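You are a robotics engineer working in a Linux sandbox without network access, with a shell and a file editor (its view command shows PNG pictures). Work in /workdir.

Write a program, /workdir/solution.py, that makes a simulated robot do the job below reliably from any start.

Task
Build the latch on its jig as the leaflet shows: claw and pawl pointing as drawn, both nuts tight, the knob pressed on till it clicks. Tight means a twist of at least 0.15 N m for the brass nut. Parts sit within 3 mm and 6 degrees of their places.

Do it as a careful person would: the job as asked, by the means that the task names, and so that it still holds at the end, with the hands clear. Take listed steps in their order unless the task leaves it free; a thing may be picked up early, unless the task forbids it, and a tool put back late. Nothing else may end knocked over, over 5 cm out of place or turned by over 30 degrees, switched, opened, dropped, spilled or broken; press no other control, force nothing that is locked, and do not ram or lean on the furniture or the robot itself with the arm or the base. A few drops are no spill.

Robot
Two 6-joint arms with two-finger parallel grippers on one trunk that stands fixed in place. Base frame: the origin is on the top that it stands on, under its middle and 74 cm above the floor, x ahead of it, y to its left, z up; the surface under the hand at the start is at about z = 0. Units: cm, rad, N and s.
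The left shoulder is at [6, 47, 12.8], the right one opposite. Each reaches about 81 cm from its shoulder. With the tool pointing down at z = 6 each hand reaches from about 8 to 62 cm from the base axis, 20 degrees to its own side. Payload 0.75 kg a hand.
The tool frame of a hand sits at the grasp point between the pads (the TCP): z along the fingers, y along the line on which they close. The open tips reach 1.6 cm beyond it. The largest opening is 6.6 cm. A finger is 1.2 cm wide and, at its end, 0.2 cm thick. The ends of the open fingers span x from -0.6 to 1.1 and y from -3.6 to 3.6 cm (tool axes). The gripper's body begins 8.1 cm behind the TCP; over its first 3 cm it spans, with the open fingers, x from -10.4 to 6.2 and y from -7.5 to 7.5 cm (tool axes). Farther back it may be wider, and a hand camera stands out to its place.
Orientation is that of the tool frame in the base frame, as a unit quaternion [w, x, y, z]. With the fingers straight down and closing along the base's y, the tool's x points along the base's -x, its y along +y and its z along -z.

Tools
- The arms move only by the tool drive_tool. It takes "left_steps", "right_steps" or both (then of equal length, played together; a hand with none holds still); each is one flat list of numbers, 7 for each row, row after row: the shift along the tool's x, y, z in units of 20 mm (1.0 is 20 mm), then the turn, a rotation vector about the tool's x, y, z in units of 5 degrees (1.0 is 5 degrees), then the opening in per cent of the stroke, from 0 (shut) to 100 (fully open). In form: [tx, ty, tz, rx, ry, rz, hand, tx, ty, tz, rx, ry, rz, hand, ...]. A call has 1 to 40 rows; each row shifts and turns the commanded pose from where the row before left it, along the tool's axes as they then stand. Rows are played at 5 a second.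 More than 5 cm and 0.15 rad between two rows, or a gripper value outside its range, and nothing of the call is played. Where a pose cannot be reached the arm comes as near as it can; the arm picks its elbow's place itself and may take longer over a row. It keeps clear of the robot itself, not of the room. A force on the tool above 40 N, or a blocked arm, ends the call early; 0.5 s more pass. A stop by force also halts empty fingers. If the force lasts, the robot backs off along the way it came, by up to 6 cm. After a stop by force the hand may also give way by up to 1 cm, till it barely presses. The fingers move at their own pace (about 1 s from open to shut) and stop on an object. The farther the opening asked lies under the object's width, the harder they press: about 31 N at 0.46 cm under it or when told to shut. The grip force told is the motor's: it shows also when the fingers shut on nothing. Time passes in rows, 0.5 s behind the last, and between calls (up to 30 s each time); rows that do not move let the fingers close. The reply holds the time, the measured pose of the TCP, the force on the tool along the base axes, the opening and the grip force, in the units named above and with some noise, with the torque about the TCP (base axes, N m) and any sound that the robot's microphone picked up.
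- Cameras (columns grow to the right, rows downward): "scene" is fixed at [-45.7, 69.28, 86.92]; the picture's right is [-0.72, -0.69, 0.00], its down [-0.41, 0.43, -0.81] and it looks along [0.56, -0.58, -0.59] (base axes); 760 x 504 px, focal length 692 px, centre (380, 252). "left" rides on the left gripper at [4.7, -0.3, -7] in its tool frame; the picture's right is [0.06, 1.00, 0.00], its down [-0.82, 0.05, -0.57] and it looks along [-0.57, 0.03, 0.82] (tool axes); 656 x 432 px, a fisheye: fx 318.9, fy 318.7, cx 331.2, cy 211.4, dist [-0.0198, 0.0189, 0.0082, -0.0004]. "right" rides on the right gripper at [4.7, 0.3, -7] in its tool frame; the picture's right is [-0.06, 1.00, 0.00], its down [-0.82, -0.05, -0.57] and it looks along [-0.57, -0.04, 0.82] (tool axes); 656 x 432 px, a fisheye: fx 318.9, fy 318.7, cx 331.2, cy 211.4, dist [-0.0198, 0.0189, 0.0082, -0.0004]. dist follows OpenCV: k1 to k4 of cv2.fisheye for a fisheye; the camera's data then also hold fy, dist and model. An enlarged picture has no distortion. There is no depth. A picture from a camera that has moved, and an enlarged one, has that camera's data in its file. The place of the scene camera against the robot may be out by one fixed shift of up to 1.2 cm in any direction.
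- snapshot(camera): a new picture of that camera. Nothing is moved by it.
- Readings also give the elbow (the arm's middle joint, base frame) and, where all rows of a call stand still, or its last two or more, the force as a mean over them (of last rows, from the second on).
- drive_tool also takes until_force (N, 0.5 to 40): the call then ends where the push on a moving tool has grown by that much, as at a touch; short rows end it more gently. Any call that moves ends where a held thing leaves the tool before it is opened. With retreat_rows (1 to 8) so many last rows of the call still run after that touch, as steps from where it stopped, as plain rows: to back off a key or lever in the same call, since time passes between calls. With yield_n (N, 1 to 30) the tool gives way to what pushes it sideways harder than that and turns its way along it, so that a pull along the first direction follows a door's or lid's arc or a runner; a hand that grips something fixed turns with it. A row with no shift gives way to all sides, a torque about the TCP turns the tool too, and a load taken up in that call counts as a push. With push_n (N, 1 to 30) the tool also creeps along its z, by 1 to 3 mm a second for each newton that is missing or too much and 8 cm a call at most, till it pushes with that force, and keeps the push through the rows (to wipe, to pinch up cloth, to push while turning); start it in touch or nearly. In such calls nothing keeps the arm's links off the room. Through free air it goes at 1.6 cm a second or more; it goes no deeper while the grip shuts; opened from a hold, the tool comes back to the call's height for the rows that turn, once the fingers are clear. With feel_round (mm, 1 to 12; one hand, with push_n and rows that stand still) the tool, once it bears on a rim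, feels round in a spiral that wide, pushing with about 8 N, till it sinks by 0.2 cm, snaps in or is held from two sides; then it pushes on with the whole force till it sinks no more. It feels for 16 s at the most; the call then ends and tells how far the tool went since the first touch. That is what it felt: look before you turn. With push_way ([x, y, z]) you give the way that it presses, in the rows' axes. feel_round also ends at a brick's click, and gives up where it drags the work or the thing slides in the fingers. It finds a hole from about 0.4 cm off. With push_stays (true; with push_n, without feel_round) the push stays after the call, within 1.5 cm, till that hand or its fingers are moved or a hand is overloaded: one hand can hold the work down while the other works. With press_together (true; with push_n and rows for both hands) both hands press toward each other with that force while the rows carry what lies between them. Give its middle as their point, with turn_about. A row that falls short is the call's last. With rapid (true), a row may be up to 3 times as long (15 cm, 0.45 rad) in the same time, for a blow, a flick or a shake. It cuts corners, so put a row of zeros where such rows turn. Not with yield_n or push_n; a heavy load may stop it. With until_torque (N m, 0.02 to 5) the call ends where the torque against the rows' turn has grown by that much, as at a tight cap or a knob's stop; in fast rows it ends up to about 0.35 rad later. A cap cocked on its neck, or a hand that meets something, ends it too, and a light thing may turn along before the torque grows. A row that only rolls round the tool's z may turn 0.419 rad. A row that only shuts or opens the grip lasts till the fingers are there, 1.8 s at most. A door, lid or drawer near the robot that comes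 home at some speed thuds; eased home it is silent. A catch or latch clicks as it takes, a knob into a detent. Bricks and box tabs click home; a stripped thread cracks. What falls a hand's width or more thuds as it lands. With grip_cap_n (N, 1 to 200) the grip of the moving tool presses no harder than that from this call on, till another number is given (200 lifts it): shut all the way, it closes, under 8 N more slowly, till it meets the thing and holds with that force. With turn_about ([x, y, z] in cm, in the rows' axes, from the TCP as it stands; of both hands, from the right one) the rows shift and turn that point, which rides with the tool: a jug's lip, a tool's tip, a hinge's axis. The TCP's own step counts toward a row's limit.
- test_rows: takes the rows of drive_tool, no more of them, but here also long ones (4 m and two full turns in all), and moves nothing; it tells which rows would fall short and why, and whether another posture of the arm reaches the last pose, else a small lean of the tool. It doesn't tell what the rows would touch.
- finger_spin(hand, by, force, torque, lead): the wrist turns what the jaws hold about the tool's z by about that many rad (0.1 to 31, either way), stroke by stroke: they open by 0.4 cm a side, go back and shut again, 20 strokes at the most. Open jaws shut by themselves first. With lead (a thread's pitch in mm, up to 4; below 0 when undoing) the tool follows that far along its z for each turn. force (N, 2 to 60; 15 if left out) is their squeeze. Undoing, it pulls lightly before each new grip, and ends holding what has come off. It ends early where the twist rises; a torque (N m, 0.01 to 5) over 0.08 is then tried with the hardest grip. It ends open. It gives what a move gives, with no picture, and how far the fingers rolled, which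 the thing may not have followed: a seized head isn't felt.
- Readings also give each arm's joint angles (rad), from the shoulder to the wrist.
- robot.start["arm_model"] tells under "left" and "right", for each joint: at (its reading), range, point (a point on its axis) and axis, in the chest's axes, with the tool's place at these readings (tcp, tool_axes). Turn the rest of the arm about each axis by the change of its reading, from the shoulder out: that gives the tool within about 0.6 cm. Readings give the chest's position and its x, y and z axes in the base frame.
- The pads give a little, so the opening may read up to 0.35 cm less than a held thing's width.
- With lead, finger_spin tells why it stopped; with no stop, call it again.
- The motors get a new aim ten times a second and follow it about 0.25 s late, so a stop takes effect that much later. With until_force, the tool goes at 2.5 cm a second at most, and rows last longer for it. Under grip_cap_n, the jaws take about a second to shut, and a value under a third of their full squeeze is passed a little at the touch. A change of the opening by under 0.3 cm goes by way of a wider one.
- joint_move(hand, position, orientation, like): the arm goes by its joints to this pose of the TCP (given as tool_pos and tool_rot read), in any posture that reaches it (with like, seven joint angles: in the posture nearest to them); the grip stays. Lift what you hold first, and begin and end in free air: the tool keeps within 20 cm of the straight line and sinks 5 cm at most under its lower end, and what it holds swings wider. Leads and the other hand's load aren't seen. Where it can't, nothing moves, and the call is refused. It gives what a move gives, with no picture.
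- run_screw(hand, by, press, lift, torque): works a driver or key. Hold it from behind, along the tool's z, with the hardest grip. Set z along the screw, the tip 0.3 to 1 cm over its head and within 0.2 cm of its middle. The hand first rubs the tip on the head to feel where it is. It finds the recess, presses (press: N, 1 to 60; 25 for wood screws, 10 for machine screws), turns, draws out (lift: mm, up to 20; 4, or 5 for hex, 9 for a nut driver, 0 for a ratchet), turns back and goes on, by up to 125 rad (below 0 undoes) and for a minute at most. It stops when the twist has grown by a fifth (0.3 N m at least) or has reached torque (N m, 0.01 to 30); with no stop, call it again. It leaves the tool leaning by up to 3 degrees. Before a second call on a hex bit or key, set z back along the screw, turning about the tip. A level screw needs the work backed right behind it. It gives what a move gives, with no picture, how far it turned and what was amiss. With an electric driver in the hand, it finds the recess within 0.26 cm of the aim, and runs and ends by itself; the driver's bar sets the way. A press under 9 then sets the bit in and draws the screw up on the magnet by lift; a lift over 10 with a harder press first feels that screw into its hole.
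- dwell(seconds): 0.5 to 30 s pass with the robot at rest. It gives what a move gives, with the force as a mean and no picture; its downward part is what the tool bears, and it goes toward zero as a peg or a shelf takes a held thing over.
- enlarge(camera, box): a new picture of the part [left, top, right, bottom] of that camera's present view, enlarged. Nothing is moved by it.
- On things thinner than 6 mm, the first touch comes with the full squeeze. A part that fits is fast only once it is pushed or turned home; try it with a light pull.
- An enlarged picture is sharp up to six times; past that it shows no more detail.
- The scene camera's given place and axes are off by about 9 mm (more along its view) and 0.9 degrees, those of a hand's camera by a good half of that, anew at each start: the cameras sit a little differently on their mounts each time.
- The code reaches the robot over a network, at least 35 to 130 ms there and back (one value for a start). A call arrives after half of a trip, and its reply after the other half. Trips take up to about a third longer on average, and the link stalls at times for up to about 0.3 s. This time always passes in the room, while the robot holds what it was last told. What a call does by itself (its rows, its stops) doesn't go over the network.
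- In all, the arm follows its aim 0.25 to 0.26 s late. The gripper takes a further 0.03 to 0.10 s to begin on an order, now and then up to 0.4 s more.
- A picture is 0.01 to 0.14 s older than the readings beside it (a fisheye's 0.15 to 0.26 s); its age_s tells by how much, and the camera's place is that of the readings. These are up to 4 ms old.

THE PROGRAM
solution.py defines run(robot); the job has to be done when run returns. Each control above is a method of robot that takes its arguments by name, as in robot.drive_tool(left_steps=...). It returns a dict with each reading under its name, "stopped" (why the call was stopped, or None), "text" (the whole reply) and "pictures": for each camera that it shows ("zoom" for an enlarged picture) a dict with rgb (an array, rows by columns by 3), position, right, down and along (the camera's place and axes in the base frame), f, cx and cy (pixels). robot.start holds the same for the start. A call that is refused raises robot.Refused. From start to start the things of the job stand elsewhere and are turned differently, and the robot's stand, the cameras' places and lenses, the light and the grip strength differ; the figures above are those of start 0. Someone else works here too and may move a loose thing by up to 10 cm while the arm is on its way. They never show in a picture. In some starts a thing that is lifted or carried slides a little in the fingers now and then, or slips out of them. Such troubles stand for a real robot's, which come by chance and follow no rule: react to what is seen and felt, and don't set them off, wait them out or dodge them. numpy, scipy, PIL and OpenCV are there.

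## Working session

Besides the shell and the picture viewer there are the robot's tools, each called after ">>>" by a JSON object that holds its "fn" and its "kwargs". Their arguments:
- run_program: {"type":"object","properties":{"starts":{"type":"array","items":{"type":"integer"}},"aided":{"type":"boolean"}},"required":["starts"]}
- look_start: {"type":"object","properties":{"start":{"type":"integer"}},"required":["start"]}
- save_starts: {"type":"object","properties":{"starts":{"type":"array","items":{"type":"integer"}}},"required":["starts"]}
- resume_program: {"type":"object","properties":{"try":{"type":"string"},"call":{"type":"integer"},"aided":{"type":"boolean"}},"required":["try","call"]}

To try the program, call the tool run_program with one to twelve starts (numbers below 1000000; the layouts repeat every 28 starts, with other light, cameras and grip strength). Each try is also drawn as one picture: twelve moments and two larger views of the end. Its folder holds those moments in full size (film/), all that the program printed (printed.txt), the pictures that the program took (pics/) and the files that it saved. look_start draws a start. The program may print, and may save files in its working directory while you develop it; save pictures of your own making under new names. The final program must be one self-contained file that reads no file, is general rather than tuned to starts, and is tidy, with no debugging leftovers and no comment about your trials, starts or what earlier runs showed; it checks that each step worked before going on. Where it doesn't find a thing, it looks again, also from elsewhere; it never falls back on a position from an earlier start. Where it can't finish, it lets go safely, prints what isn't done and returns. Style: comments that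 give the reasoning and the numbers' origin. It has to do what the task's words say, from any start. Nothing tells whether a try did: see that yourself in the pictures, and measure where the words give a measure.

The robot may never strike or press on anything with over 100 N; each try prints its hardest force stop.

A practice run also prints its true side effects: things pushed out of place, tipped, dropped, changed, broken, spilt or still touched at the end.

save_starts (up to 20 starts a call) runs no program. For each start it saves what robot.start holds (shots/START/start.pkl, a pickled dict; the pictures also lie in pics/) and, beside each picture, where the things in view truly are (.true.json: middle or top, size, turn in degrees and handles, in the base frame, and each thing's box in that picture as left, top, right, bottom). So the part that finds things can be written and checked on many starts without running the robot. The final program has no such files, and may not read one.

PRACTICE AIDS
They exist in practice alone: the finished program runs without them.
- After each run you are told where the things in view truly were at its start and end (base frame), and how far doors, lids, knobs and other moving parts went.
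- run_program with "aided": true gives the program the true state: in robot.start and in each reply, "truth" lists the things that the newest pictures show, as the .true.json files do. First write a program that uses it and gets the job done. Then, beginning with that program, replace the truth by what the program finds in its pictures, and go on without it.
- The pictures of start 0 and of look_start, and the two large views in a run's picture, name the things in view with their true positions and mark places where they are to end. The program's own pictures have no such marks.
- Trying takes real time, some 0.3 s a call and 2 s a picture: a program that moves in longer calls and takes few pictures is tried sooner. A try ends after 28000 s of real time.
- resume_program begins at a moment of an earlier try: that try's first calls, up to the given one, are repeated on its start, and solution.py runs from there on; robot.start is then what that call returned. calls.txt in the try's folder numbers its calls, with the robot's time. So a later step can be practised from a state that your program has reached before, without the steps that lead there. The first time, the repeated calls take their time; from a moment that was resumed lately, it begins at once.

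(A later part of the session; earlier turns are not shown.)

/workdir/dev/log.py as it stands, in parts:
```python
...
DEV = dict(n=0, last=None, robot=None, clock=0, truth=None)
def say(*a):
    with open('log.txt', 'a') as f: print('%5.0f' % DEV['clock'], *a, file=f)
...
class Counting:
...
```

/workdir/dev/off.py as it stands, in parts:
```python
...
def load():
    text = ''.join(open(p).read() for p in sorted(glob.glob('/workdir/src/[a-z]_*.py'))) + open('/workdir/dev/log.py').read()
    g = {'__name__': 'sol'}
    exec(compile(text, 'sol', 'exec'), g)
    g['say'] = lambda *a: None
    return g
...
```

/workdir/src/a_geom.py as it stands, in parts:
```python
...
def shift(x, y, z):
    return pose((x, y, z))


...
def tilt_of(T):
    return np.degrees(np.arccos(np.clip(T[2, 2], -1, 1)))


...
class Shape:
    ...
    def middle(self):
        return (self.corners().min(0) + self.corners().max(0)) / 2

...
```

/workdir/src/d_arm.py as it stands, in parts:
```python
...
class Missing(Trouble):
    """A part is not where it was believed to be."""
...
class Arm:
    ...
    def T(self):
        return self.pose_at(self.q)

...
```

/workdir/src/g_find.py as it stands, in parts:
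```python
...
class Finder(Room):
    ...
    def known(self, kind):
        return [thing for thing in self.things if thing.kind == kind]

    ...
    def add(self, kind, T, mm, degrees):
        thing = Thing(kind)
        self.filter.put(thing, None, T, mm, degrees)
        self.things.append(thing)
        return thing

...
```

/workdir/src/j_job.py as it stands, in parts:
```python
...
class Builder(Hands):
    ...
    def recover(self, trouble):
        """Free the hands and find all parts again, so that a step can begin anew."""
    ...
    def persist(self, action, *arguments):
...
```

>>> {"fn": "run_program", "kwargs": {"starts": [272,273,274,275,276,277,278,279,280,281,282,283]}}

```text
start 272: the program ran to its end; ended at 1291 s after 735 calls; force stops 0; side effects: none; picture: runs/043_start272/film.png
truly, at the start (base frame, cm): latch bracket middle [16.9, -1.6, 1.8], turned -23.0 degrees; pivot bolt middle [28.9, -24.8, 1.8], turned 164.0 degrees; pivot bolt middle [34.7, 1.9, 1.8], turned -73.0 degrees; forked claw middle [36.3, -13.2, 0.4], turned 132.0 degrees; latch pawl middle [46.7, -42.1, 1.0], turned -134.0 degrees; cover strap middle [33.8, -32.2, 1.4], turned -95.0 degrees; brass nut middle [17.6, -31.8, 0.8], turned 31.0 degrees; brass nut middle [17.1, -17.8, 0.8], turned -101.0 degrees; release knob middle [5.5, -15.4, 1.3], turned 89.0 degrees; strap rest middle [33.8, -32.2, 0.6], turned -95.0 degrees; leaflet middle [51.2, -11.6, 13.3], turned -89.0 degrees
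truly, at the end (base frame, cm): latch bracket middle [28.4, -12.0, 4.1], turned -89.0 degrees; pivot bolt middle [27.6, -8.9, 4.0], turned 26.0 degrees; pivot bolt middle [28.3, -15.7, 4.0], turned -35.0 degrees; forked claw middle [26.6, -15.6, 3.7], turned -89.0 degrees; latch pawl middle [28.9, -9.9, 4.3], turned -92.0 degrees; cover strap middle [27.9, -12.3, 4.3], turned 96.0 degrees; brass nut middle [27.6, -8.9, 5.3], turned -155.0 degrees; brass nut middle [28.3, -15.7, 5.3], turned 153.0 degrees; release knob middle [30.4, -7.2, 5.4], turned 167.0 degrees; strap rest middle [33.7, -32.2, 0.6], turned -95.0 degrees; leaflet middle [51.2, -11.6, 13.3], turned -89.0 degrees

start 273: the program ran to its end; ended at 872 s after 546 calls; force stops 0; side effects: none; picture: runs/043_start273/film.png
truly, at the start (base frame, cm): latch bracket middle [31.0, 11.3, 1.7], turned -112.0 degrees; pivot bolt middle [48.5, 15.7, 1.8], turned 159.0 degrees; pivot bolt middle [11.7, 0.7, 1.8], turned 119.0 degrees; forked claw middle [36.6, -26.2, 0.4], turned 96.0 degrees; latch pawl middle [19.7, -31.1, 1.0], turned -142.0 degrees; cover strap middle [38.4, -39.6, 1.4], turned -73.0 degrees; brass nut middle [11.5, -13.4, 0.8], turned -66.0 degrees; brass nut middle [27.2, -38.9, 0.8], turned 144.0 degrees; release knob middle [32.2, -36.6, 1.3], turned -33.0 degrees; strap rest middle [38.4, -39.6, 0.6], turned -73.0 degrees; leaflet middle [53.3, -13.9, 13.3], turned -92.0 degrees
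truly, at the end (base frame, cm): latch bracket middle [33.4, -12.0, 4.1], turned -89.0 degrees; pivot bolt middle [33.3, -15.7, 4.0], turned 145.0 degrees; pivot bolt middle [32.6, -8.9, 4.0], turned -154.0 degrees; forked claw middle [31.5, -15.6, 3.7], turned -88.0 degrees; latch pawl middle [33.9, -9.9, 4.3], turned -88.0 degrees; cover strap middle [32.9, -12.3, 4.3], turned 96.0 degrees; brass nut middle [32.6, -8.9, 5.3], turned -165.0 degrees; brass nut middle [33.3, -15.7, 5.3], turned 113.0 degrees; release knob middle [35.3, -7.0, 5.4], turned -123.0 degrees; strap rest middle [38.3, -39.6, 0.6], turned -73.0 degrees; leaflet middle [53.3, -13.9, 13.3], turned -92.0 degrees

start 274: the program ran to its end; ended at 1137 s after 722 calls; force stops 0; side effects: none; picture: runs/043_start274/film.png
truly, at the start (base frame, cm): latch bracket middle [36.6, 23.8, 1.7], turned 35.0 degrees; pivot bolt middle [24.0, 15.1, 1.8], turned -162.0 degrees; pivot bolt middle [45.9, 10.8, 1.8], turned -172.0 degrees; forked claw middle [50.1, -21.6, 0.4], turned -9.0 degrees; latch pawl middle [36.7, -9.9, 1.0], turned -77.0 degrees; cover strap middle [34.4, -23.9, 1.4], turned -62.0 degrees; brass nut middle [22.6, 3.4, 0.8], turned -53.0 degrees; brass nut middle [13.2, -7.4, 0.8], turned -112.0 degrees; release knob middle [49.2, -27.5, 1.3], turned -94.0 degrees; strap rest middle [34.4, -23.9, 0.6], turned -62.0 degrees; bracket rest middle [40.1, 30.1, 0.6], turned -115.0 degrees; leaflet middle [60.3, 5.2, 13.3], turned -86.0 degrees
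truly, at the end (base frame, cm): latch bracket middle [38.5, 8.0, 4.1], turned -90.0 degrees; pivot bolt middle [37.6, 11.1, 4.0], turned -154.0 degrees; pivot bolt middle [38.3, 4.3, 4.0], turned 85.0 degrees; forked claw middle [36.6, 4.4, 3.7], turned -90.0 degrees; latch pawl middle [38.9, 10.1, 4.3], turned -92.0 degrees; cover strap middle [38.0, 7.7, 4.3], turned -84.0 degrees; brass nut middle [37.6, 11.1, 5.3], turned -44.0 degrees; brass nut middle [38.3, 4.3, 5.3], turned 173.0 degrees; release knob middle [40.4, 12.8, 5.4], turned 12.0 degrees; bracket rest middle [39.9, 30.2, 0.6], turned -116.0 degrees; strap rest middle [34.4, -23.9, 0.6], turned -62.0 degrees

start 275: the program ran to its end; ended at 1137 s after 660 calls; force stops 0; side effects: none; picture: runs/043_start275/film.png
truly, at the start (base frame, cm): latch bracket middle [28.2, 25.9, 2.1], turned -133.0 degrees; pivot bolt middle [21.6, -16.0, 1.8], turned -20.0 degrees; pivot bolt middle [24.9, 6.3, 1.8], turned 50.0 degrees; forked claw middle [39.3, -21.4, 0.4], turned -140.0 degrees; latch pawl middle [28.3, -19.9, 1.0], turned 110.0 degrees; cover strap middle [37.5, -37.3, 1.4], turned -115.0 degrees; brass nut middle [31.7, 7.5, 0.8], turned 142.0 degrees; brass nut middle [27.7, -10.5, 0.8], turned 124.0 degrees; release knob middle [15.4, -22.5, 1.3], turned 10.0 degrees; bracket rest middle [27.2, 22.3, 0.6], turned -118.0 degrees; leaflet middle [56.9, -7.2, 13.3], turned -91.0 degrees; strap rest middle [37.5, -37.3, 0.6], turned -115.0 degrees
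truly, at the end (base frame, cm): latch bracket middle [38.4, -6.9, 4.1], turned -90.0 degrees; pivot bolt middle [37.6, -3.9, 4.0], turned -154.0 degrees; pivot bolt middle [38.3, -10.7, 4.0], turned 25.0 degrees; forked claw middle [36.5, -10.5, 3.7], turned -91.0 degrees; latch pawl middle [38.9, -4.9, 4.3], turned -91.0 degrees; cover strap middle [37.9, -7.3, 4.3], turned 96.0 degrees; brass nut middle [38.3, -10.7, 5.3], turned -73.0 degrees; brass nut middle [37.6, -3.9, 5.3], turned -165.0 degrees; release knob middle [40.4, -2.1, 5.4], turned 115.0 degrees; strap rest middle [37.4, -37.4, 0.6], turned -115.0 degrees; bracket rest middle [27.1, 22.3, 0.6], turned -117.0 degrees

start 276: the program ran to its end; ended at 1067 s after 609 calls; force stops 0; side effects: none; picture: runs/043_start276/film.png
truly, at the start (base frame, cm): latch bracket middle [39.3, 26.4, 1.1], turned 70.0 degrees; pivot bolt middle [9.8, 6.4, 1.8], turned -52.0 degrees; pivot bolt middle [23.7, 20.0, 1.8], turned 102.0 degrees; forked claw middle [46.5, 8.9, 0.4], turned 108.0 degrees; latch pawl middle [25.1, -22.5, 1.0], turned -146.0 degrees; cover strap middle [38.7, -12.6, 1.4], turned -67.0 degrees; brass nut middle [23.8, -38.7, 0.8], turned 40.0 degrees; brass nut middle [27.3, 2.7, 0.8], turned -137.0 degrees; release knob middle [8.2, -8.9, 1.3], turned 97.0 degrees; strap rest middle [38.7, -12.6, 0.6], turned -67.0 degrees; bracket rest middle [43.5, 18.6, 0.6], turned -72.0 degrees; leaflet middle [61.5, 6.7, 13.3], turned -92.0 degrees
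truly, at the end (base frame, cm): latch bracket middle [38.4, 3.1, 4.1], turned -90.0 degrees; pivot bolt middle [38.3, -0.7, 4.0], turned 145.0 degrees; pivot bolt middle [37.6, 6.1, 4.0], turned -94.0 degrees; forked claw middle [36.6, -0.5, 3.7], turned -90.0 degrees; latch pawl middle [38.9, 5.2, 4.3], turned -89.0 degrees; cover strap middle [37.9, 2.7, 4.3], turned 96.0 degrees; brass nut middle [38.3, -0.7, 5.3], turned 29.0 degrees; brass nut middle [37.6, 6.1, 5.3], turned 59.0 degrees; release knob middle [40.4, 8.0, 5.4], turned 143.0 degrees; bracket rest middle [43.5, 18.6, 0.6], turned -72.0 degrees; strap rest middle [38.7, -12.6, 0.6], turned -67.0 degrees

start 277: the program ran to its end; ended at 1048 s after 613 calls; force stops 0; side effects: none; picture: runs/043_start277/film.png
truly, at the start (base frame, cm): latch bracket middle [30.0, 19.3, 2.3], turned 139.0 degrees; pivot bolt middle [29.2, 1.3, 1.8], turned -17.0 degrees; pivot bolt middle [41.1, 7.7, 1.8], turned 64.0 degrees; forked claw middle [42.5, -20.8, 0.4], turned -135.0 degrees; latch pawl middle [18.3, -21.9, 1.0], turned -148.0 degrees; cover strap middle [45.1, -36.4, 1.4], turned -74.0 degrees; brass nut middle [47.6, 3.5, 0.8], turned 153.0 degrees; brass nut middle [39.1, -26.8, 0.8], turned 110.0 degrees; release knob middle [51.2, -31.6, 1.3], turned 156.0 degrees; bracket rest middle [28.1, 16.5, 0.6], turned -83.0 degrees; strap rest middle [45.1, -36.4, 0.6], turned -74.0 degrees; leaflet middle [62.4, -7.0, 13.3], turned -90.0 degrees
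truly, at the end (base frame, cm): latch bracket middle [38.4, -6.9, 4.1], turned -89.0 degrees; pivot bolt middle [37.6, -3.9, 4.0], turned -94.0 degrees; pivot bolt middle [38.3, -10.7, 4.0], turned 146.0 degrees; forked claw middle [36.6, -10.5, 3.7], turned -90.0 degrees; latch pawl middle [38.9, -4.9, 4.3], turned -91.0 degrees; cover strap middle [38.0, -7.3, 4.3], turned -84.0 degrees; brass nut middle [38.3, -10.7, 5.3], turned 71.0 degrees; brass nut middle [37.6, -3.9, 5.3], turned 52.0 degrees; release knob middle [40.4, -2.1, 5.4], turned 142.0 degrees; strap rest middle [45.0, -36.4, 0.6], turned -74.0 degrees; bracket rest middle [28.1, 16.5, 0.6], turned -83.0 degrees

start 278: the program ran to its end; ended at 1137 s after 714 calls; force stops 0; side effects: none; picture: runs/043_start278/film.png
truly, at the start (base frame, cm): latch bracket middle [21.7, 23.3, 1.1], turned 22.0 degrees; pivot bolt middle [38.1, 7.8, 1.8], turned -142.0 degrees; pivot bolt middle [6.3, 18.9, 1.8], turned -36.0 degrees; forked claw middle [26.9, -21.3, 0.4], turned 151.0 degrees; latch pawl middle [24.2, -11.8, 1.0], turned 28.0 degrees; cover strap middle [34.8, -22.0, 1.4], turned -96.0 degrees; brass nut middle [33.0, 19.2, 0.8], turned -44.0 degrees; brass nut middle [8.9, -12.2, 0.8], turned -54.0 degrees; release knob middle [14.3, -8.8, 1.3], turned 23.0 degrees; bracket rest middle [28.3, 30.4, 0.6], turned -80.0 degrees; leaflet middle [51.8, -2.1, 13.3], turned -89.0 degrees; strap rest middle [34.8, -22.0, 0.6], turned -96.0 degrees
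truly, at the end (base frame, cm): latch bracket middle [28.5, 3.0, 4.1], turned -90.0 degrees; pivot bolt middle [28.3, -0.7, 4.0], turned -155.0 degrees; pivot bolt middle [27.6, 6.1, 4.0], turned 26.0 degrees; forked claw middle [26.6, -0.6, 3.7], turned -90.0 degrees; latch pawl middle [28.9, 5.1, 4.3], turned -90.0 degrees; cover strap middle [27.9, 2.7, 4.3], turned 96.0 degrees; brass nut middle [27.6, 6.1, 5.3], turned -86.0 degrees; brass nut middle [28.3, -0.7, 5.3], turned -44.0 degrees; release knob middle [30.4, 7.9, 5.4], turned -37.0 degrees; bracket rest middle [28.3, 30.4, 0.6], turned -80.0 degrees; strap rest middle [34.8, -22.1, 0.6], turned -96.0 degrees

start 279: the program ran to its end; ended at 1290 s after 722 calls; force stops 0; side effects: none; picture: runs/043_start279/film.png
truly, at the start (base frame, cm): latch bracket middle [40.2, 9.1, 1.1], turned 158.0 degrees; pivot bolt middle [24.3, -16.3, 1.8], turned -2.0 degrees; pivot bolt middle [32.2, -20.0, 1.8], turned 133.0 degrees; forked claw middle [38.7, -54.3, 0.4], turned -69.0 degrees; latch pawl middle [29.7, -38.0, 1.0], turned -103.0 degrees; cover strap middle [43.1, -31.0, 1.4], turned -83.0 degrees; brass nut middle [22.4, -23.2, 0.8], turned 104.0 degrees; brass nut middle [24.9, -0.1, 0.8], turned 3.0 degrees; release knob middle [45.4, -20.0, 1.3], turned -75.0 degrees; strap rest middle [43.1, -31.0, 0.6], turned -83.0 degrees; bracket rest middle [38.0, 20.0, 0.6], turned -90.0 degrees
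truly, at the end (base frame, cm): latch bracket middle [38.4, -6.9, 4.1], turned -89.0 degrees; pivot bolt middle [37.6, -3.9, 4.0], turned -154.0 degrees; pivot bolt middle [38.3, -10.7, 4.0], turned -35.0 degrees; forked claw middle [36.5, -10.5, 3.7], turned -89.0 degrees; latch pawl middle [38.9, -4.9, 4.3], turned -89.0 degrees; cover strap middle [37.9, -7.3, 4.3], turned -84.0 degrees; brass nut middle [37.6, -3.9, 5.3], turned 91.0 degrees; brass nut middle [38.3, -10.7, 5.3], turned 19.0 degrees; release knob middle [40.4, -2.1, 5.4], turned -89.0 degrees; strap rest middle [43.2, -31.0, 0.6], turned -83.0 degrees; bracket rest middle [38.0, 20.0, 0.6], turned -90.0 degrees

start 280: the program ran to its end; ended at 966 s after 551 calls; force stops 0; side effects: none; picture: runs/043_start280/film.png
truly, at the start (base frame, cm): latch bracket middle [25.8, 19.0, 1.1], turned 108.0 degrees; pivot bolt middle [5.5, -15.6, 1.8], turned -75.0 degrees; pivot bolt middle [22.3, -0.7, 1.8], turned -101.0 degrees; forked claw middle [45.8, -20.4, 0.4], turned 140.0 degrees; latch pawl middle [55.2, -42.1, 1.0], turned 31.0 degrees; cover strap middle [39.3, -32.3, 1.4], turned -122.0 degrees; brass nut middle [30.5, -19.6, 0.8], turned -53.0 degrees; brass nut middle [11.7, -6.0, 0.8], turned 22.0 degrees; release knob middle [30.5, 6.9, 1.3], turned 43.0 degrees; bracket rest middle [38.0, 20.0, 0.6], turned -90.0 degrees; strap rest middle [39.3, -32.3, 0.6], turned -122.0 degrees; leaflet middle [61.7, -8.9, 13.3], turned -90.0 degrees
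truly, at the end (base frame, cm): latch bracket middle [38.4, -7.0, 4.1], turned -89.0 degrees; pivot bolt middle [37.6, -3.9, 4.0], turned -94.0 degrees; forked claw middle [36.6, -10.6, 3.7], turned -89.0 degrees; latch pawl middle [38.9, -4.8, 4.3], turned -89.0 degrees; cover strap middle [37.9, -7.3, 4.3], turned 96.0 degrees; brass nut middle [37.6, -3.9, 5.3], turned -92.0 degrees; brass nut middle [38.3, -10.7, 5.3], turned -55.0 degrees; release knob middle [40.3, -2.0, 5.4], turned 14.0 degrees; strap rest middle [39.3, -32.3, 0.6], turned -122.0 degrees; bracket rest middle [38.0, 20.0, 0.6], turned -90.0 degrees

start 281: the program ran to its end; ended at 1322 s after 731 calls; force stops 0; side effects: none; picture: runs/043_start281/film.png
truly, at the start (base frame, cm): latch bracket middle [30.5, 33.9, 1.1], turned -171.0 degrees; pivot bolt middle [41.3, -15.9, 1.8], turned 2.0 degrees; pivot bolt middle [18.9, 1.9, 1.8], turned 74.0 degrees; forked claw middle [45.7, -23.6, 0.4], turned 145.0 degrees; latch pawl middle [29.2, -14.5, 1.0], turned 56.0 degrees; cover strap middle [36.4, -25.1, 1.4], turned -102.0 degrees; brass nut middle [27.7, 11.3, 0.8], turned -60.0 degrees; brass nut middle [20.4, -36.7, 0.8], turned -14.0 degrees; release knob middle [49.2, -30.1, 1.3], turned 106.0 degrees; bracket rest middle [35.0, 25.1, 0.6], turned -64.0 degrees; strap rest middle [36.4, -25.1, 0.6], turned -102.0 degrees; leaflet middle [61.0, -4.9, 13.3], turned -91.0 degrees
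truly, at the end (base frame, cm): latch bracket middle [38.5, -2.0, 4.1], turned -90.0 degrees; pivot bolt middle [38.3, -5.7, 4.0], turned -94.0 degrees; pivot bolt middle [37.6, 1.1, 4.0], turned -94.0 degrees; forked claw middle [36.6, -5.5, 3.7], turned -91.0 degrees; latch pawl middle [38.9, 0.1, 4.3], turned -90.0 degrees; cover strap middle [37.9, -2.3, 4.3], turned -84.0 degrees; brass nut middle [37.6, 1.1, 5.3], turned -155.0 degrees; brass nut middle [38.3, -5.7, 5.3], turned 158.0 degrees; release knob middle [40.4, 2.9, 5.4], turned 78.0 degrees; bracket rest middle [34.6, 25.3, 0.6], turned -67.0 degrees; strap rest middle [36.3, -25.1, 0.6], turned -102.0 degrees

start 282: the program ran to its end; ended at 1546 s after 977 calls; force stops 0; side effects: none; picture: runs/043_start282/film.png
truly, at the start (base frame, cm): latch bracket middle [36.8, 29.7, 1.7], turned -7.0 degrees; pivot bolt middle [20.4, 12.3, 1.8], turned -38.0 degrees; pivot bolt middle [15.1, 15.8, 1.8], turned 108.0 degrees; forked claw middle [25.1, 4.3, 0.4], turned -99.0 degrees; latch pawl middle [29.8, -16.9, 1.0], turned -9.0 degrees; cover strap middle [44.4, -23.2, 1.4], turned -91.0 degrees; brass nut middle [44.9, -4.3, 0.8], turned 179.0 degrees; brass nut middle [37.0, -5.8, 0.8], turned 167.0 degrees; release knob middle [38.3, -11.8, 1.3], turned -146.0 degrees; bracket rest middle [35.2, 21.2, 0.6], turned -73.0 degrees; strap rest middle [44.4, -23.2, 0.6], turned -91.0 degrees; leaflet middle [59.6, 6.8, 13.3], turned -90.0 degrees
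truly, at the end (base frame, cm): latch bracket middle [38.5, 8.0, 4.1], turned -90.0 degrees; pivot bolt middle [38.3, 4.3, 4.0], turned 146.0 degrees; pivot bolt middle [37.6, 11.1, 4.0], turned -94.0 degrees; forked claw middle [36.6, 4.4, 3.7], turned -90.0 degrees; latch pawl middle [38.9, 10.1, 4.3], turned -91.0 degrees; cover strap middle [38.0, 7.7, 4.3], turned -84.0 degrees; brass nut middle [37.6, 11.1, 5.3], turned 174.0 degrees; brass nut middle [38.3, 4.3, 5.3], turned 68.0 degrees; release knob middle [40.4, 12.8, 5.4], turned -110.0 degrees; strap rest middle [44.3, -23.2, 0.6], turned -92.0 degrees; bracket rest middle [35.2, 21.1, 0.6], turned -74.0 degrees

start 283: the program ran to its end; ended at 1106 s after 787 calls; force stops 0; side effects: none; picture: runs/043_start283/film.png
truly, at the start (base frame, cm): latch bracket middle [15.6, 1.7, 1.4], turned -52.0 degrees; pivot bolt middle [20.7, -26.0, 1.8], turned -74.0 degrees; pivot bolt middle [42.1, -22.7, 1.8], turned -16.0 degrees; forked claw middle [16.6, -36.9, 0.4], turned -96.0 degrees; latch pawl middle [27.7, -34.6, 1.0], turned 99.0 degrees; cover strap middle [38.9, -31.7, 1.4], turned -73.0 degrees; brass nut middle [31.9, 9.6, 0.8], turned 32.0 degrees; brass nut middle [47.9, -36.0, 0.8], turned -68.0 degrees; release knob middle [26.9, -26.7, 1.3], turned -166.0 degrees; bracket rest middle [23.7, 5.9, 0.6], turned -78.0 degrees; strap rest middle [38.9, -31.7, 0.6], turned -73.0 degrees; leaflet middle [57.1, -9.4, 13.3], turned -88.0 degrees
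truly, at the end (base frame, cm): latch bracket middle [33.4, -11.9, 4.1], turned -90.0 degrees; pivot bolt middle [32.6, -8.9, 4.0], turned 146.0 degrees; pivot bolt middle [33.3, -15.7, 4.0], turned -155.0 degrees; forked claw middle [31.6, -15.6, 3.7], turned -89.0 degrees; latch pawl middle [33.9, -9.9, 4.3], turned -89.0 degrees; cover strap middle [32.9, -12.3, 4.3], turned -84.0 degrees; brass nut middle [33.3, -15.7, 5.3], turned 110.0 degrees; brass nut middle [32.6, -8.9, 5.3], turned -69.0 degrees; release knob middle [35.4, -7.1, 5.4], turned 165.0 degrees; strap rest middle [38.8, -31.8, 0.6], turned -73.0 degrees; leaflet middle [57.1, -9.4, 13.3], turned -88.0 degrees
```

```bash
cd /workdir; md5sum solution.py old/final_043.py runs/043_start272/solution.py; ls runs/043_start282; for d in runs/043_start*; do echo "$d printed: $(wc -c < $d/printed.txt) bytes; $(cat $d/printed.txt | head -3)"; done; echo; for d in runs/043_start*; do echo "== $d"; grep -v "s drive_tool$\|s enlarge$\|s test_rows$\|s joint_move$" $d/calls.txt | cut -c1-170 | head -12; done
```

```text
7491c17b928d258c6d64c612b60913dc  solution.py
7491c17b928d258c6d64c612b60913dc  old/final_043.py
7491c17b928d258c6d64c612b60913dc  runs/043_start272/solution.py
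calls.txt
film
film.png
pics
printed.txt
solution.py
runs/043_start272 printed: 0 bytes; 
runs/043_start273 printed: 0 bytes; 
runs/043_start274 printed: 0 bytes; 
runs/043_start275 printed: 0 bytes; 
runs/043_start276 printed: 0 bytes; 
runs/043_start277 printed: 0 bytes; 
runs/043_start278 printed: 0 bytes; 
runs/043_start279 printed: 0 bytes; 
runs/043_start280 printed: 0 bytes; 
runs/043_start281 printed: 0 bytes; 
runs/043_start282 printed: 0 bytes; 
runs/043_start283 printed: 0 bytes; 

== runs/043_start272
== runs/043_start273
== runs/043_start274
== runs/043_start275
== runs/043_start276
== runs/043_start277
== runs/043_start278
== runs/043_start279
== runs/043_start280
== runs/043_start281
== runs/043_start282
== runs/043_start283
```

View /workdir/runs/043_start282/film.png

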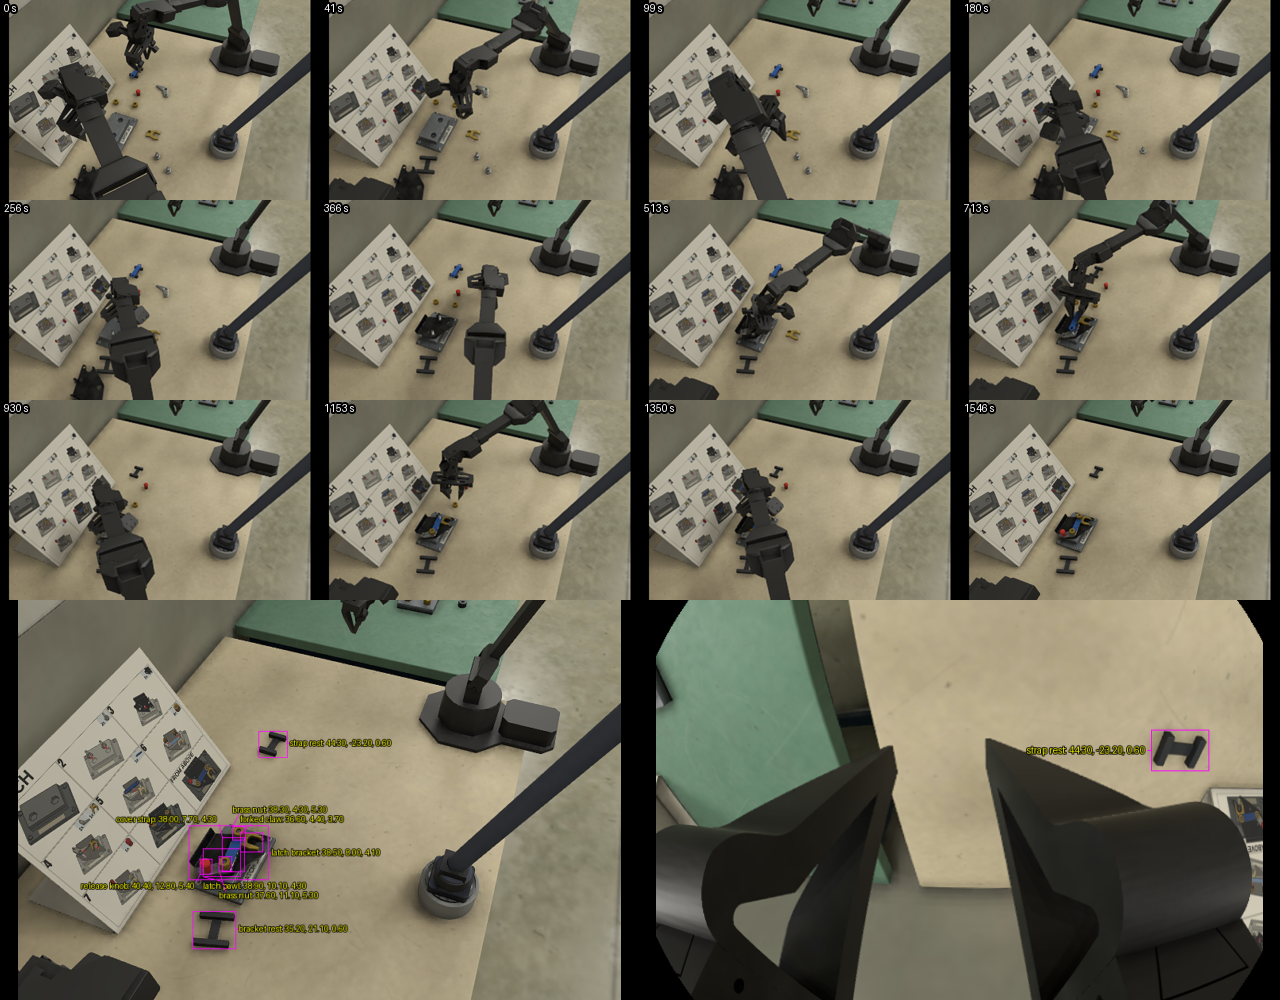

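```bash
cd /workdir; for s in 261 264 268; do echo "== $s"; grep -B5 -A9 "RECOVER" runs/042_start$s/log.txt | grep -v "creep\|jig ok" | cut -c1-150; done; ls runs/043_start282/pics | head -6; ls runs/043_start282/pics | wc -l; cat runs/043_start282/pics/$(ls runs/043_start282/pics | grep json | sed -n 8p); echo; head -5 runs/043_start282/calls.txt
```

```text
== 261
  505   v49 r pawl ok sup 0.81 shown 0.77 sur 2 [-1.06 -0.09  0.22] [-1.93 -0.77  0.66] post 0.80 
  505 INSPECT pawl [ 0.5  -0.62] [-0.24] 2.05 0.65
  505 CHECKPOINT pawl call 267 wall 1019 cpu 187 rss 209 MB
  505 PLAN claw left 4.82 1.00 0.17
  524   v50 l claw NO sup 0.10 shown 1.00 sur 13 [  5.38 -22.22   0.4 ] [-0.05 -0.04  1.6 ]  
  524 RECOVER Missing('the claw is lost from sight')
  542 patch claw 0.00 0.00 0.90 1.00
  542   v51 l claw ok sup 0.88 shown 1.00 sur 0 [ 0.39  0.25 -0.99] [ 0.01 -0.01  0.13] post 0.90 
  547   v52 l claw ok sup 0.77 shown 1.00 sur 1 [-0.26 -0.38 -0.06] [-0.03  0.03  0.19] post 0.75 
  547 PLAN claw left 1.28 0.00 0.19
  556   v53 l claw ok sup 0.78 shown 1.00 sur 0 [-0.4   0.07  0.02] [0.01 0.02 0.11] post 0.77 
  556 refound 0.38
== 264
  221   v27 r bolt ok sup 0.89 shown 0.87 sur 0 [-0.28  0.23 -0.46] [ 0.17 -0.34 -1.05] post 0.87 
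  221 INSPECT left bolt [-0.25 -0.21] [-0.35] 0.38 -1.05
  221 CHECKPOINT left bolt call 102 wall 309 cpu 50 rss 212 MB
  221 PLAN right bolt right 0.63 0.00 0.10
  227   v28 r bolt NO sup 0.12 shown 0.60 sur 21 [28.64 -5.67  0.18] [ 0.01 -0.04 -1.32]  
  227 RECOVER Missing('the bolt is lost from sight')
  239 patch bolt 0.00 0.00 0.88 1.00
  239 patch bolt 101.00 0.00 0.65 1.00
  239   v29 r bolt ok sup 0.89 shown 1.00 sur 0 [ 0.99 -0.42 -3.31] [-0.   -0.02 -0.49] post 0.87 
  243   v30 r jig NO sup 0.77 shown 0.07 sur 0 [ 0.19 -0.21  0.12] [-0.06 -0.04  0.01]  
  243   v30 r bolt ok sup 0.87 shown 1.00 sur 1 [ 0.02 -0.41 -1.36] [ 0.07 -0.09 -0.  ] post 0.86 
  243 PLAN right bolt right 0.68 0.00 0.07
  254   v31 r bolt ok sup 0.93 shown 1.00 sur 1 [-0.03  0.58 -0.03] [ 0.11  0.08 -1.53] post 0.93 
  254 refound 0.76
== 268
 1033   v89 l claw ok sup 0.82 shown 0.63 sur 2 [-0.21 -0.36  0.32] [ 0.93 -0.07  0.03] post 0.81 
 1033 LEVER claw -0.04
 1033 CHECKPOINT right nut call 604 wall 1587 cpu 249 rss 230 MB
 1033 PLAN knob left 0.48 0.00 0.06
 1056   v90 l knob NO sup 0.13 shown 0.70 sur 22 [-16.5  -24.73   0.34] [-0.07  0.01 -0.01]  
 1056 RECOVER Missing('the knob is lost from sight')
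 1066 patch knob 0.00 0.00 0.81 1.00
 1066 patch knob 86.05 0.00 0.56 1.00
 1066 patch knob 180.00 0.00 0.88 1.00
 1066   v91 l knob ok sup 0.89 shown 1.00 sur 0 [-0.7   0.6  -3.04] [ 0.06 -0.08  0.22] post 0.84 
 1079   v92 l knob NO sup 0.60 shown 1.00 sur 2 [ 2.27 -3.01 -1.68] [-0.42 -1.99 -0.84]  
 1087   v93 l knob NO sup 0.57 shown 1.00 sur 2 [ 0.54 -2.87 -1.  ] [ 0.81 -2.27  1.62]  
 1103   v94 r knob NO sup 0.56 shown 1.00 sur 4 [ 2.59 -2.34 -1.38] [ 2.23 -1.84  1.92]  
 1112   v95 r knob NO sup 0.55 shown 1.00 sur 1 [ 0.22 -2.42 -1.1 ] [ 0.59 -0.32  0.49]  
000_left.json
000_left.png
000_right.json
000_right.png
000_scene.json
000_scene.png
286
{"position": [36.02, 19.28, 21.31], "right": [0.9859, 0.1673, -0.0048], "down": [0.1436, -0.8308, 0.5377], "along": [0.0859, -0.5308, -0.8431], "f": 692.6, "cx": 328.5, "cy": 314.9, "age_s": 0.229}
1 0.9 s joint_move
2 5.5 s drive_tool
3 5.5 s enlarge
4 6.8 s joint_move
5 10.6 s drive_tool
```

```bash
cd /workdir; awk '$1>=1112 && $1<=1175' runs/042_start268/log.txt | grep -v "creep\|jig ok" | cut -c1-130 | head -14; ls runs/043_start282/pics | sed -n 7,12p; python3 - <<'E'
import glob,json,re,numpy as np
for d in sorted(glob.glob('runs/043_start*')):
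    times=[float(l.split()[1]) for l in open(d+'/calls.txt') if l.strip().endswith('enlarge')]
    fs=sorted(f for f in glob.glob(d+'/pics/*.json') if not f.split('/')[-1].startswith('000_'))
    wide=[]
    for t,f in zip(times,fs):
        j=json.load(open(f))
        if j['position'][2]>27 and t>110: wide.append((int(t),f.split('/')[-1][:3],round(j['position'][2])))
    print(d[-3:],len(times),len(fs),wide)
E
```

```text
 1112   v95 r knob NO sup 0.55 shown 1.00 sur 1 [ 0.22 -2.42 -1.1 ] [ 0.59 -0.32  0.49]  
 1135 patch knob 0.00 0.00 0.78 1.00
 1135 patch knob 180.00 0.00 0.64 1.00
 1135   v97 l knob ok sup 0.78 shown 1.00 sur 0 [-0.03 -0.77 -2.06] [-0.01  0.02  0.  ] post 0.78 
 1148   v98 r knob ok sup 0.90 shown 1.00 sur 1 [ 0.33 -1.18 -0.28] [-0.15 -0.09 -0.02] post 0.91 
 1155 PLAN knob left 0.50 0.00 0.08
 1168   v99 l knob ok sup 0.85 shown 1.00 sur 3 [-0.59  0.26  2.14] [-0.05  0.1   0.03] post 0.84 
 1168 refound 0.40
 1172   v100 l knob ok sup 0.89 shown 1.00 sur 1 [-0.58  0.06  0.87] [0.05 0.02 0.01] post 0.89 
004_zoom.json
004_zoom.png
008_zoom.json
008_zoom.png
011_zoom.json
011_zoom.png
272 98 98 []
273 83 83 []
274 100 100 []
275 103 103 [(110, '046', 39), (122, '051', 39)]
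276 97 97 [(117, '053', 39), (129, '057', 40), (140, '061', 39)]
277 97 97 [(327, '201', 40), (563, '326', 40)]
278 107 107 []
279 112 112 []
280 88 88 []
281 110 110 [(290, '169', 40)]
282 140 140 [(113, '049', 40), (145, '061', 39), (452, '230', 40), (502, '257', 40), (1464, '978', 41), (1479, '986', 40), (1489, '989', 40), (1505, '991', 41)]
283 100 100 []
```

```bash
cd /workdir; python3 - <<'E'
import glob,json,cv2,numpy as np
rows=[]
for s,key,before in (('277','326',4),('281','169',4),('282','230',4),('282','257',4),('282','978',4)):
    d='runs/043_start'+s
    times=[float(l.split()[1]) for l in open(d+'/calls.txt') if l.strip().endswith('enlarge')]
    fs=sorted((f for f in glob.glob(d+'/pics/*_zoom.png')),key=lambda f:int(f.split('/')[-1].split('_')[0]))
    i=[k for k,f in enumerate(fs) if f.split('/')[-1].startswith(key)][0]
    row=[]
    for k in range(i-before,i+2):
        im=cv2.resize(cv2.imread(fs[k]),(320,320)); cv2.putText(im,'%s %ds'%(s,times[k]),(5,22),0,0.7,(0,255,255),2); row.append(im)
    rows.append(np.hstack(row))
cv2.imwrite('view/a.png',np.vstack(rows))
E
```

```text
(no output)
```

View /workdir/view/a.png

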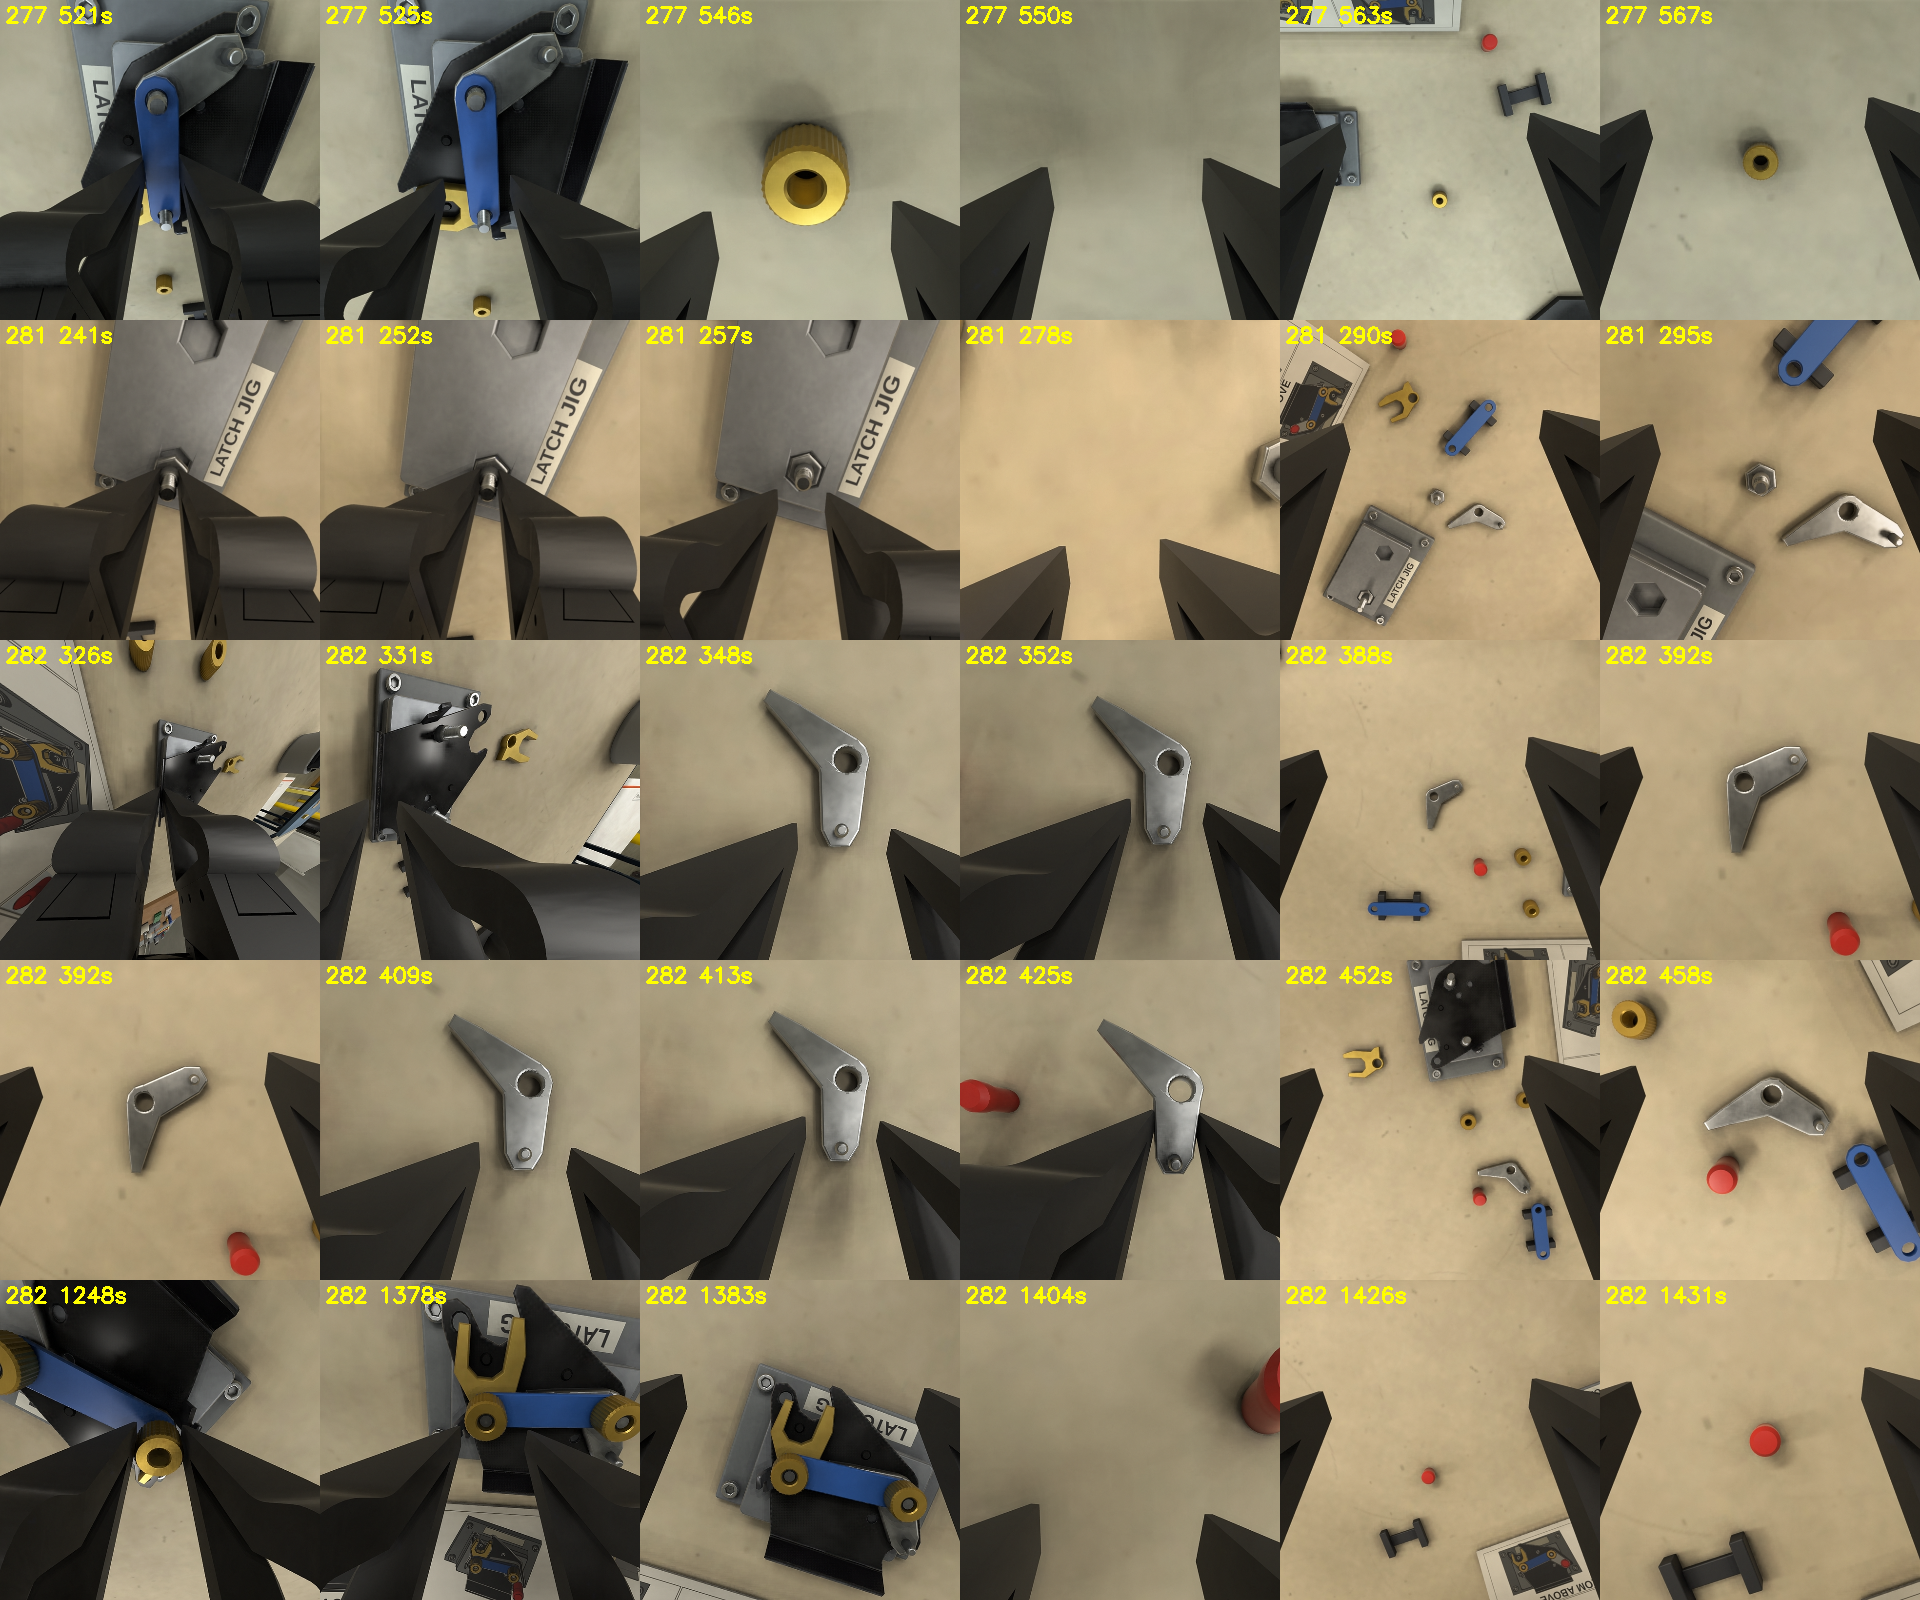

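```bash
cd /workdir; python3 - <<'E'
import glob,json,cv2,numpy as np
rows=[]
for d in sorted(glob.glob('runs/043_start*')):
    s=d[-3:]
    times=[float(l.split()[1]) for l in open(d+'/calls.txt') if l.strip().endswith('enlarge')]
    fs=sorted(glob.glob(d+'/pics/*_zoom.png'),key=lambda f:int(f.split('/')[-1].split('_')[0]))
    z=[json.load(open(f[:-3]+'json'))['position'][2] for f in fs]
    first=next(k for k in range(len(fs)) if z[k]<14 and times[k]>40)
    late=[k for k in range(first,len(fs)) if z[k]>27]
    print(s,'first close look at',int(times[first]),'later searches',[int(times[k]) for k in late])
    for i in late:
        if i-1 in late or (s,int(times[i])) in (('277',563),('281',290),('282',388),('282',452),('282',1426)): continue
        row=[]
        for k in range(i-4,i+2):
            im=cv2.resize(cv2.imread(fs[k]),(300,300)); cv2.putText(im,'%s %ds'%(s,times[k]),(5,22),0,0.7,(0,255,255),2); row.append(im)
        rows.append(np.hstack(row))
cv2.imwrite('view/a.png',np.vstack(rows))
E
awk '$2>=350 && $2<=390' runs/043_start282/calls.txt | tr '\n' ';'
```

```text
272 first close look at 88 later searches []
273 first close look at 125 later searches []
274 first close look at 128 later searches []
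275 first close look at 138 later searches []
276 first close look at 152 later searches []
277 first close look at 94 later searches [327, 563]
278 first close look at 119 later searches []
279 first close look at 90 later searches []
280 first close look at 126 later searches []
281 first close look at 132 later searches [290]
282 first close look at 163 later searches [388, 452, 1426, 1449, 1460, 1464]
283 first close look at 120 later searches []
179 350.9 s drive_tool;180 352.3 s drive_tool;181 352.4 s enlarge;182 356.5 s drive_tool;183 357.7 s drive_tool;184 358.8 s drive_tool;185 360.2 s drive_tool;186 361.6 s drive_tool;187 363.9 s drive_tool;188 364.7 s joint_move;189 366.1 s drive_tool;190 366.9 s joint_move;191 369.5 s drive_tool;192 370.3 s joint_move;193 373.1 s drive_tool;194 381.8 s drive_tool;195 382.6 s drive_tool;196 388.0 s drive_tool;197 388.1 s enlarge;
```

View /workdir/view/a.png

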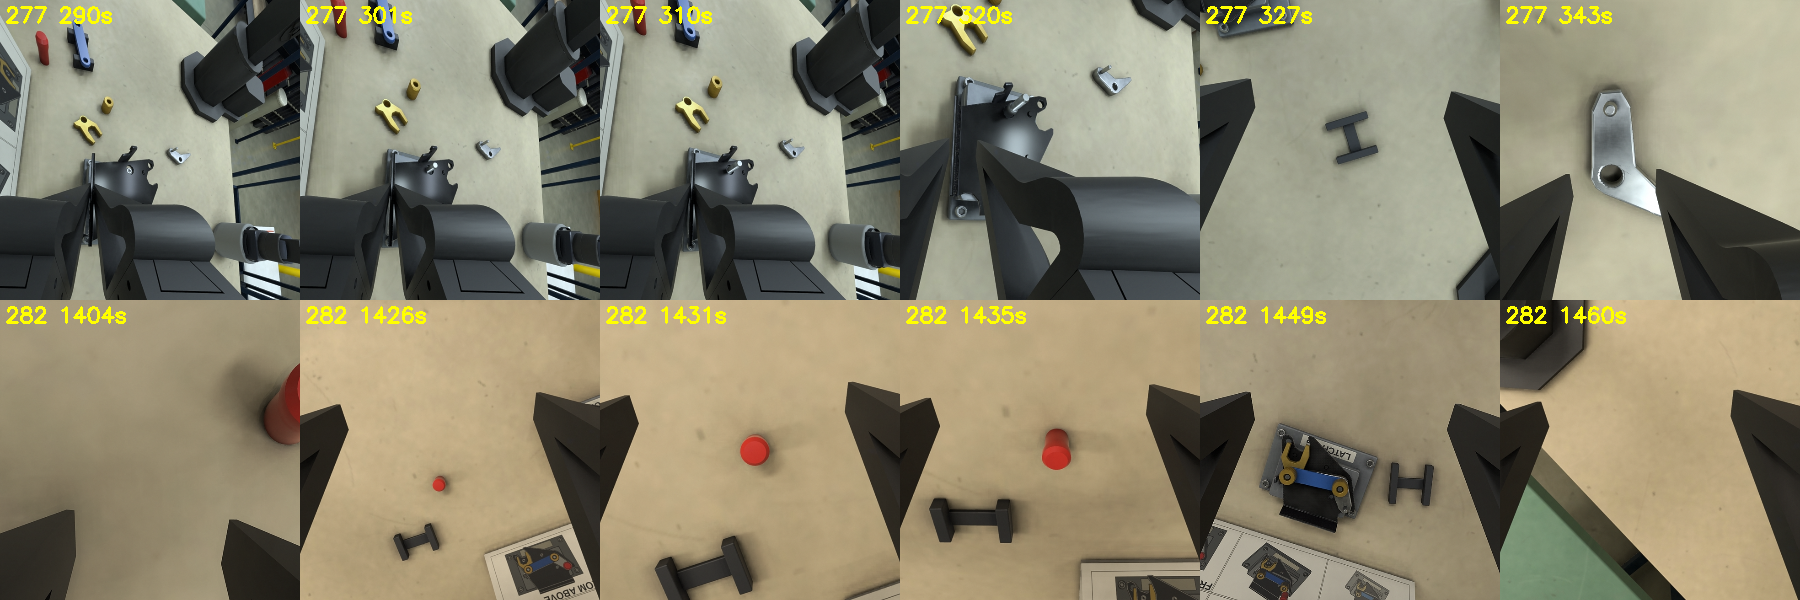

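```bash
cd /workdir; cat dev/full.py; cat mk.sh; cat > dev/lose.py <<'E'


def run(robot):
    robot = Counting(robot)
    DEV['cases'] = False
    b = Builder(robot)
    b.persist(b.get_bearings)
    for kind in ('knob', 'nut', 'pawl', 'claw', 'bolt', 'knob', 'strap', 'bracket', 'knob'):
        if not b.known(kind):
            say('LOSE', kind, 'not known'); continue
        thing = b.known(kind)[0]
        was, t0 = thing.T.copy(), DEV['clock']
        mid = thing.middle()
        rng = np.random.default_rng(int(t0))
        thing.local = shift(*rng.uniform(-60, 60, 2), 0) @ thing.local
        try: b.recover(Missing(thing))
        except Trouble as e: say('trouble', e)
        near = [t for t in b.known(kind) if np.linalg.norm(t.middle() - mid) < 25]
        say('LOSE', kind, 'took %d' % (DEV['clock'] - t0), *([np.round(near[0].middle() - mid, 1), 'tilt %.0f was %.0f' % (tilt_of(near[0].T), tilt_of(was))] if near else ['NOT FOUND']))
        if not near:
            b.add(kind, was, 2, 2)
    say('END')
E
./mk.sh dev/log.py dev/lose.py
```

```text
_run = run
def run(robot):
    import traceback
    try: _run(Counting(robot))
    except Exception as e:
        say(traceback.format_exc()); print(repr(e))
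    say('END wall %.0f cpu %.0f' % (time.time() - T0, time.process_time()))
    pickle.dump(MOVES, open('moves.pkl', 'wb'))
#!/bin/bash
# usage: mk.sh [extra files]; builds solution.py
cd /workdir; cat src/[a-z]_*.py "$@" > solution.py; python3 -m py_compile solution.py && wc -l solution.py
2439 solution.py
```

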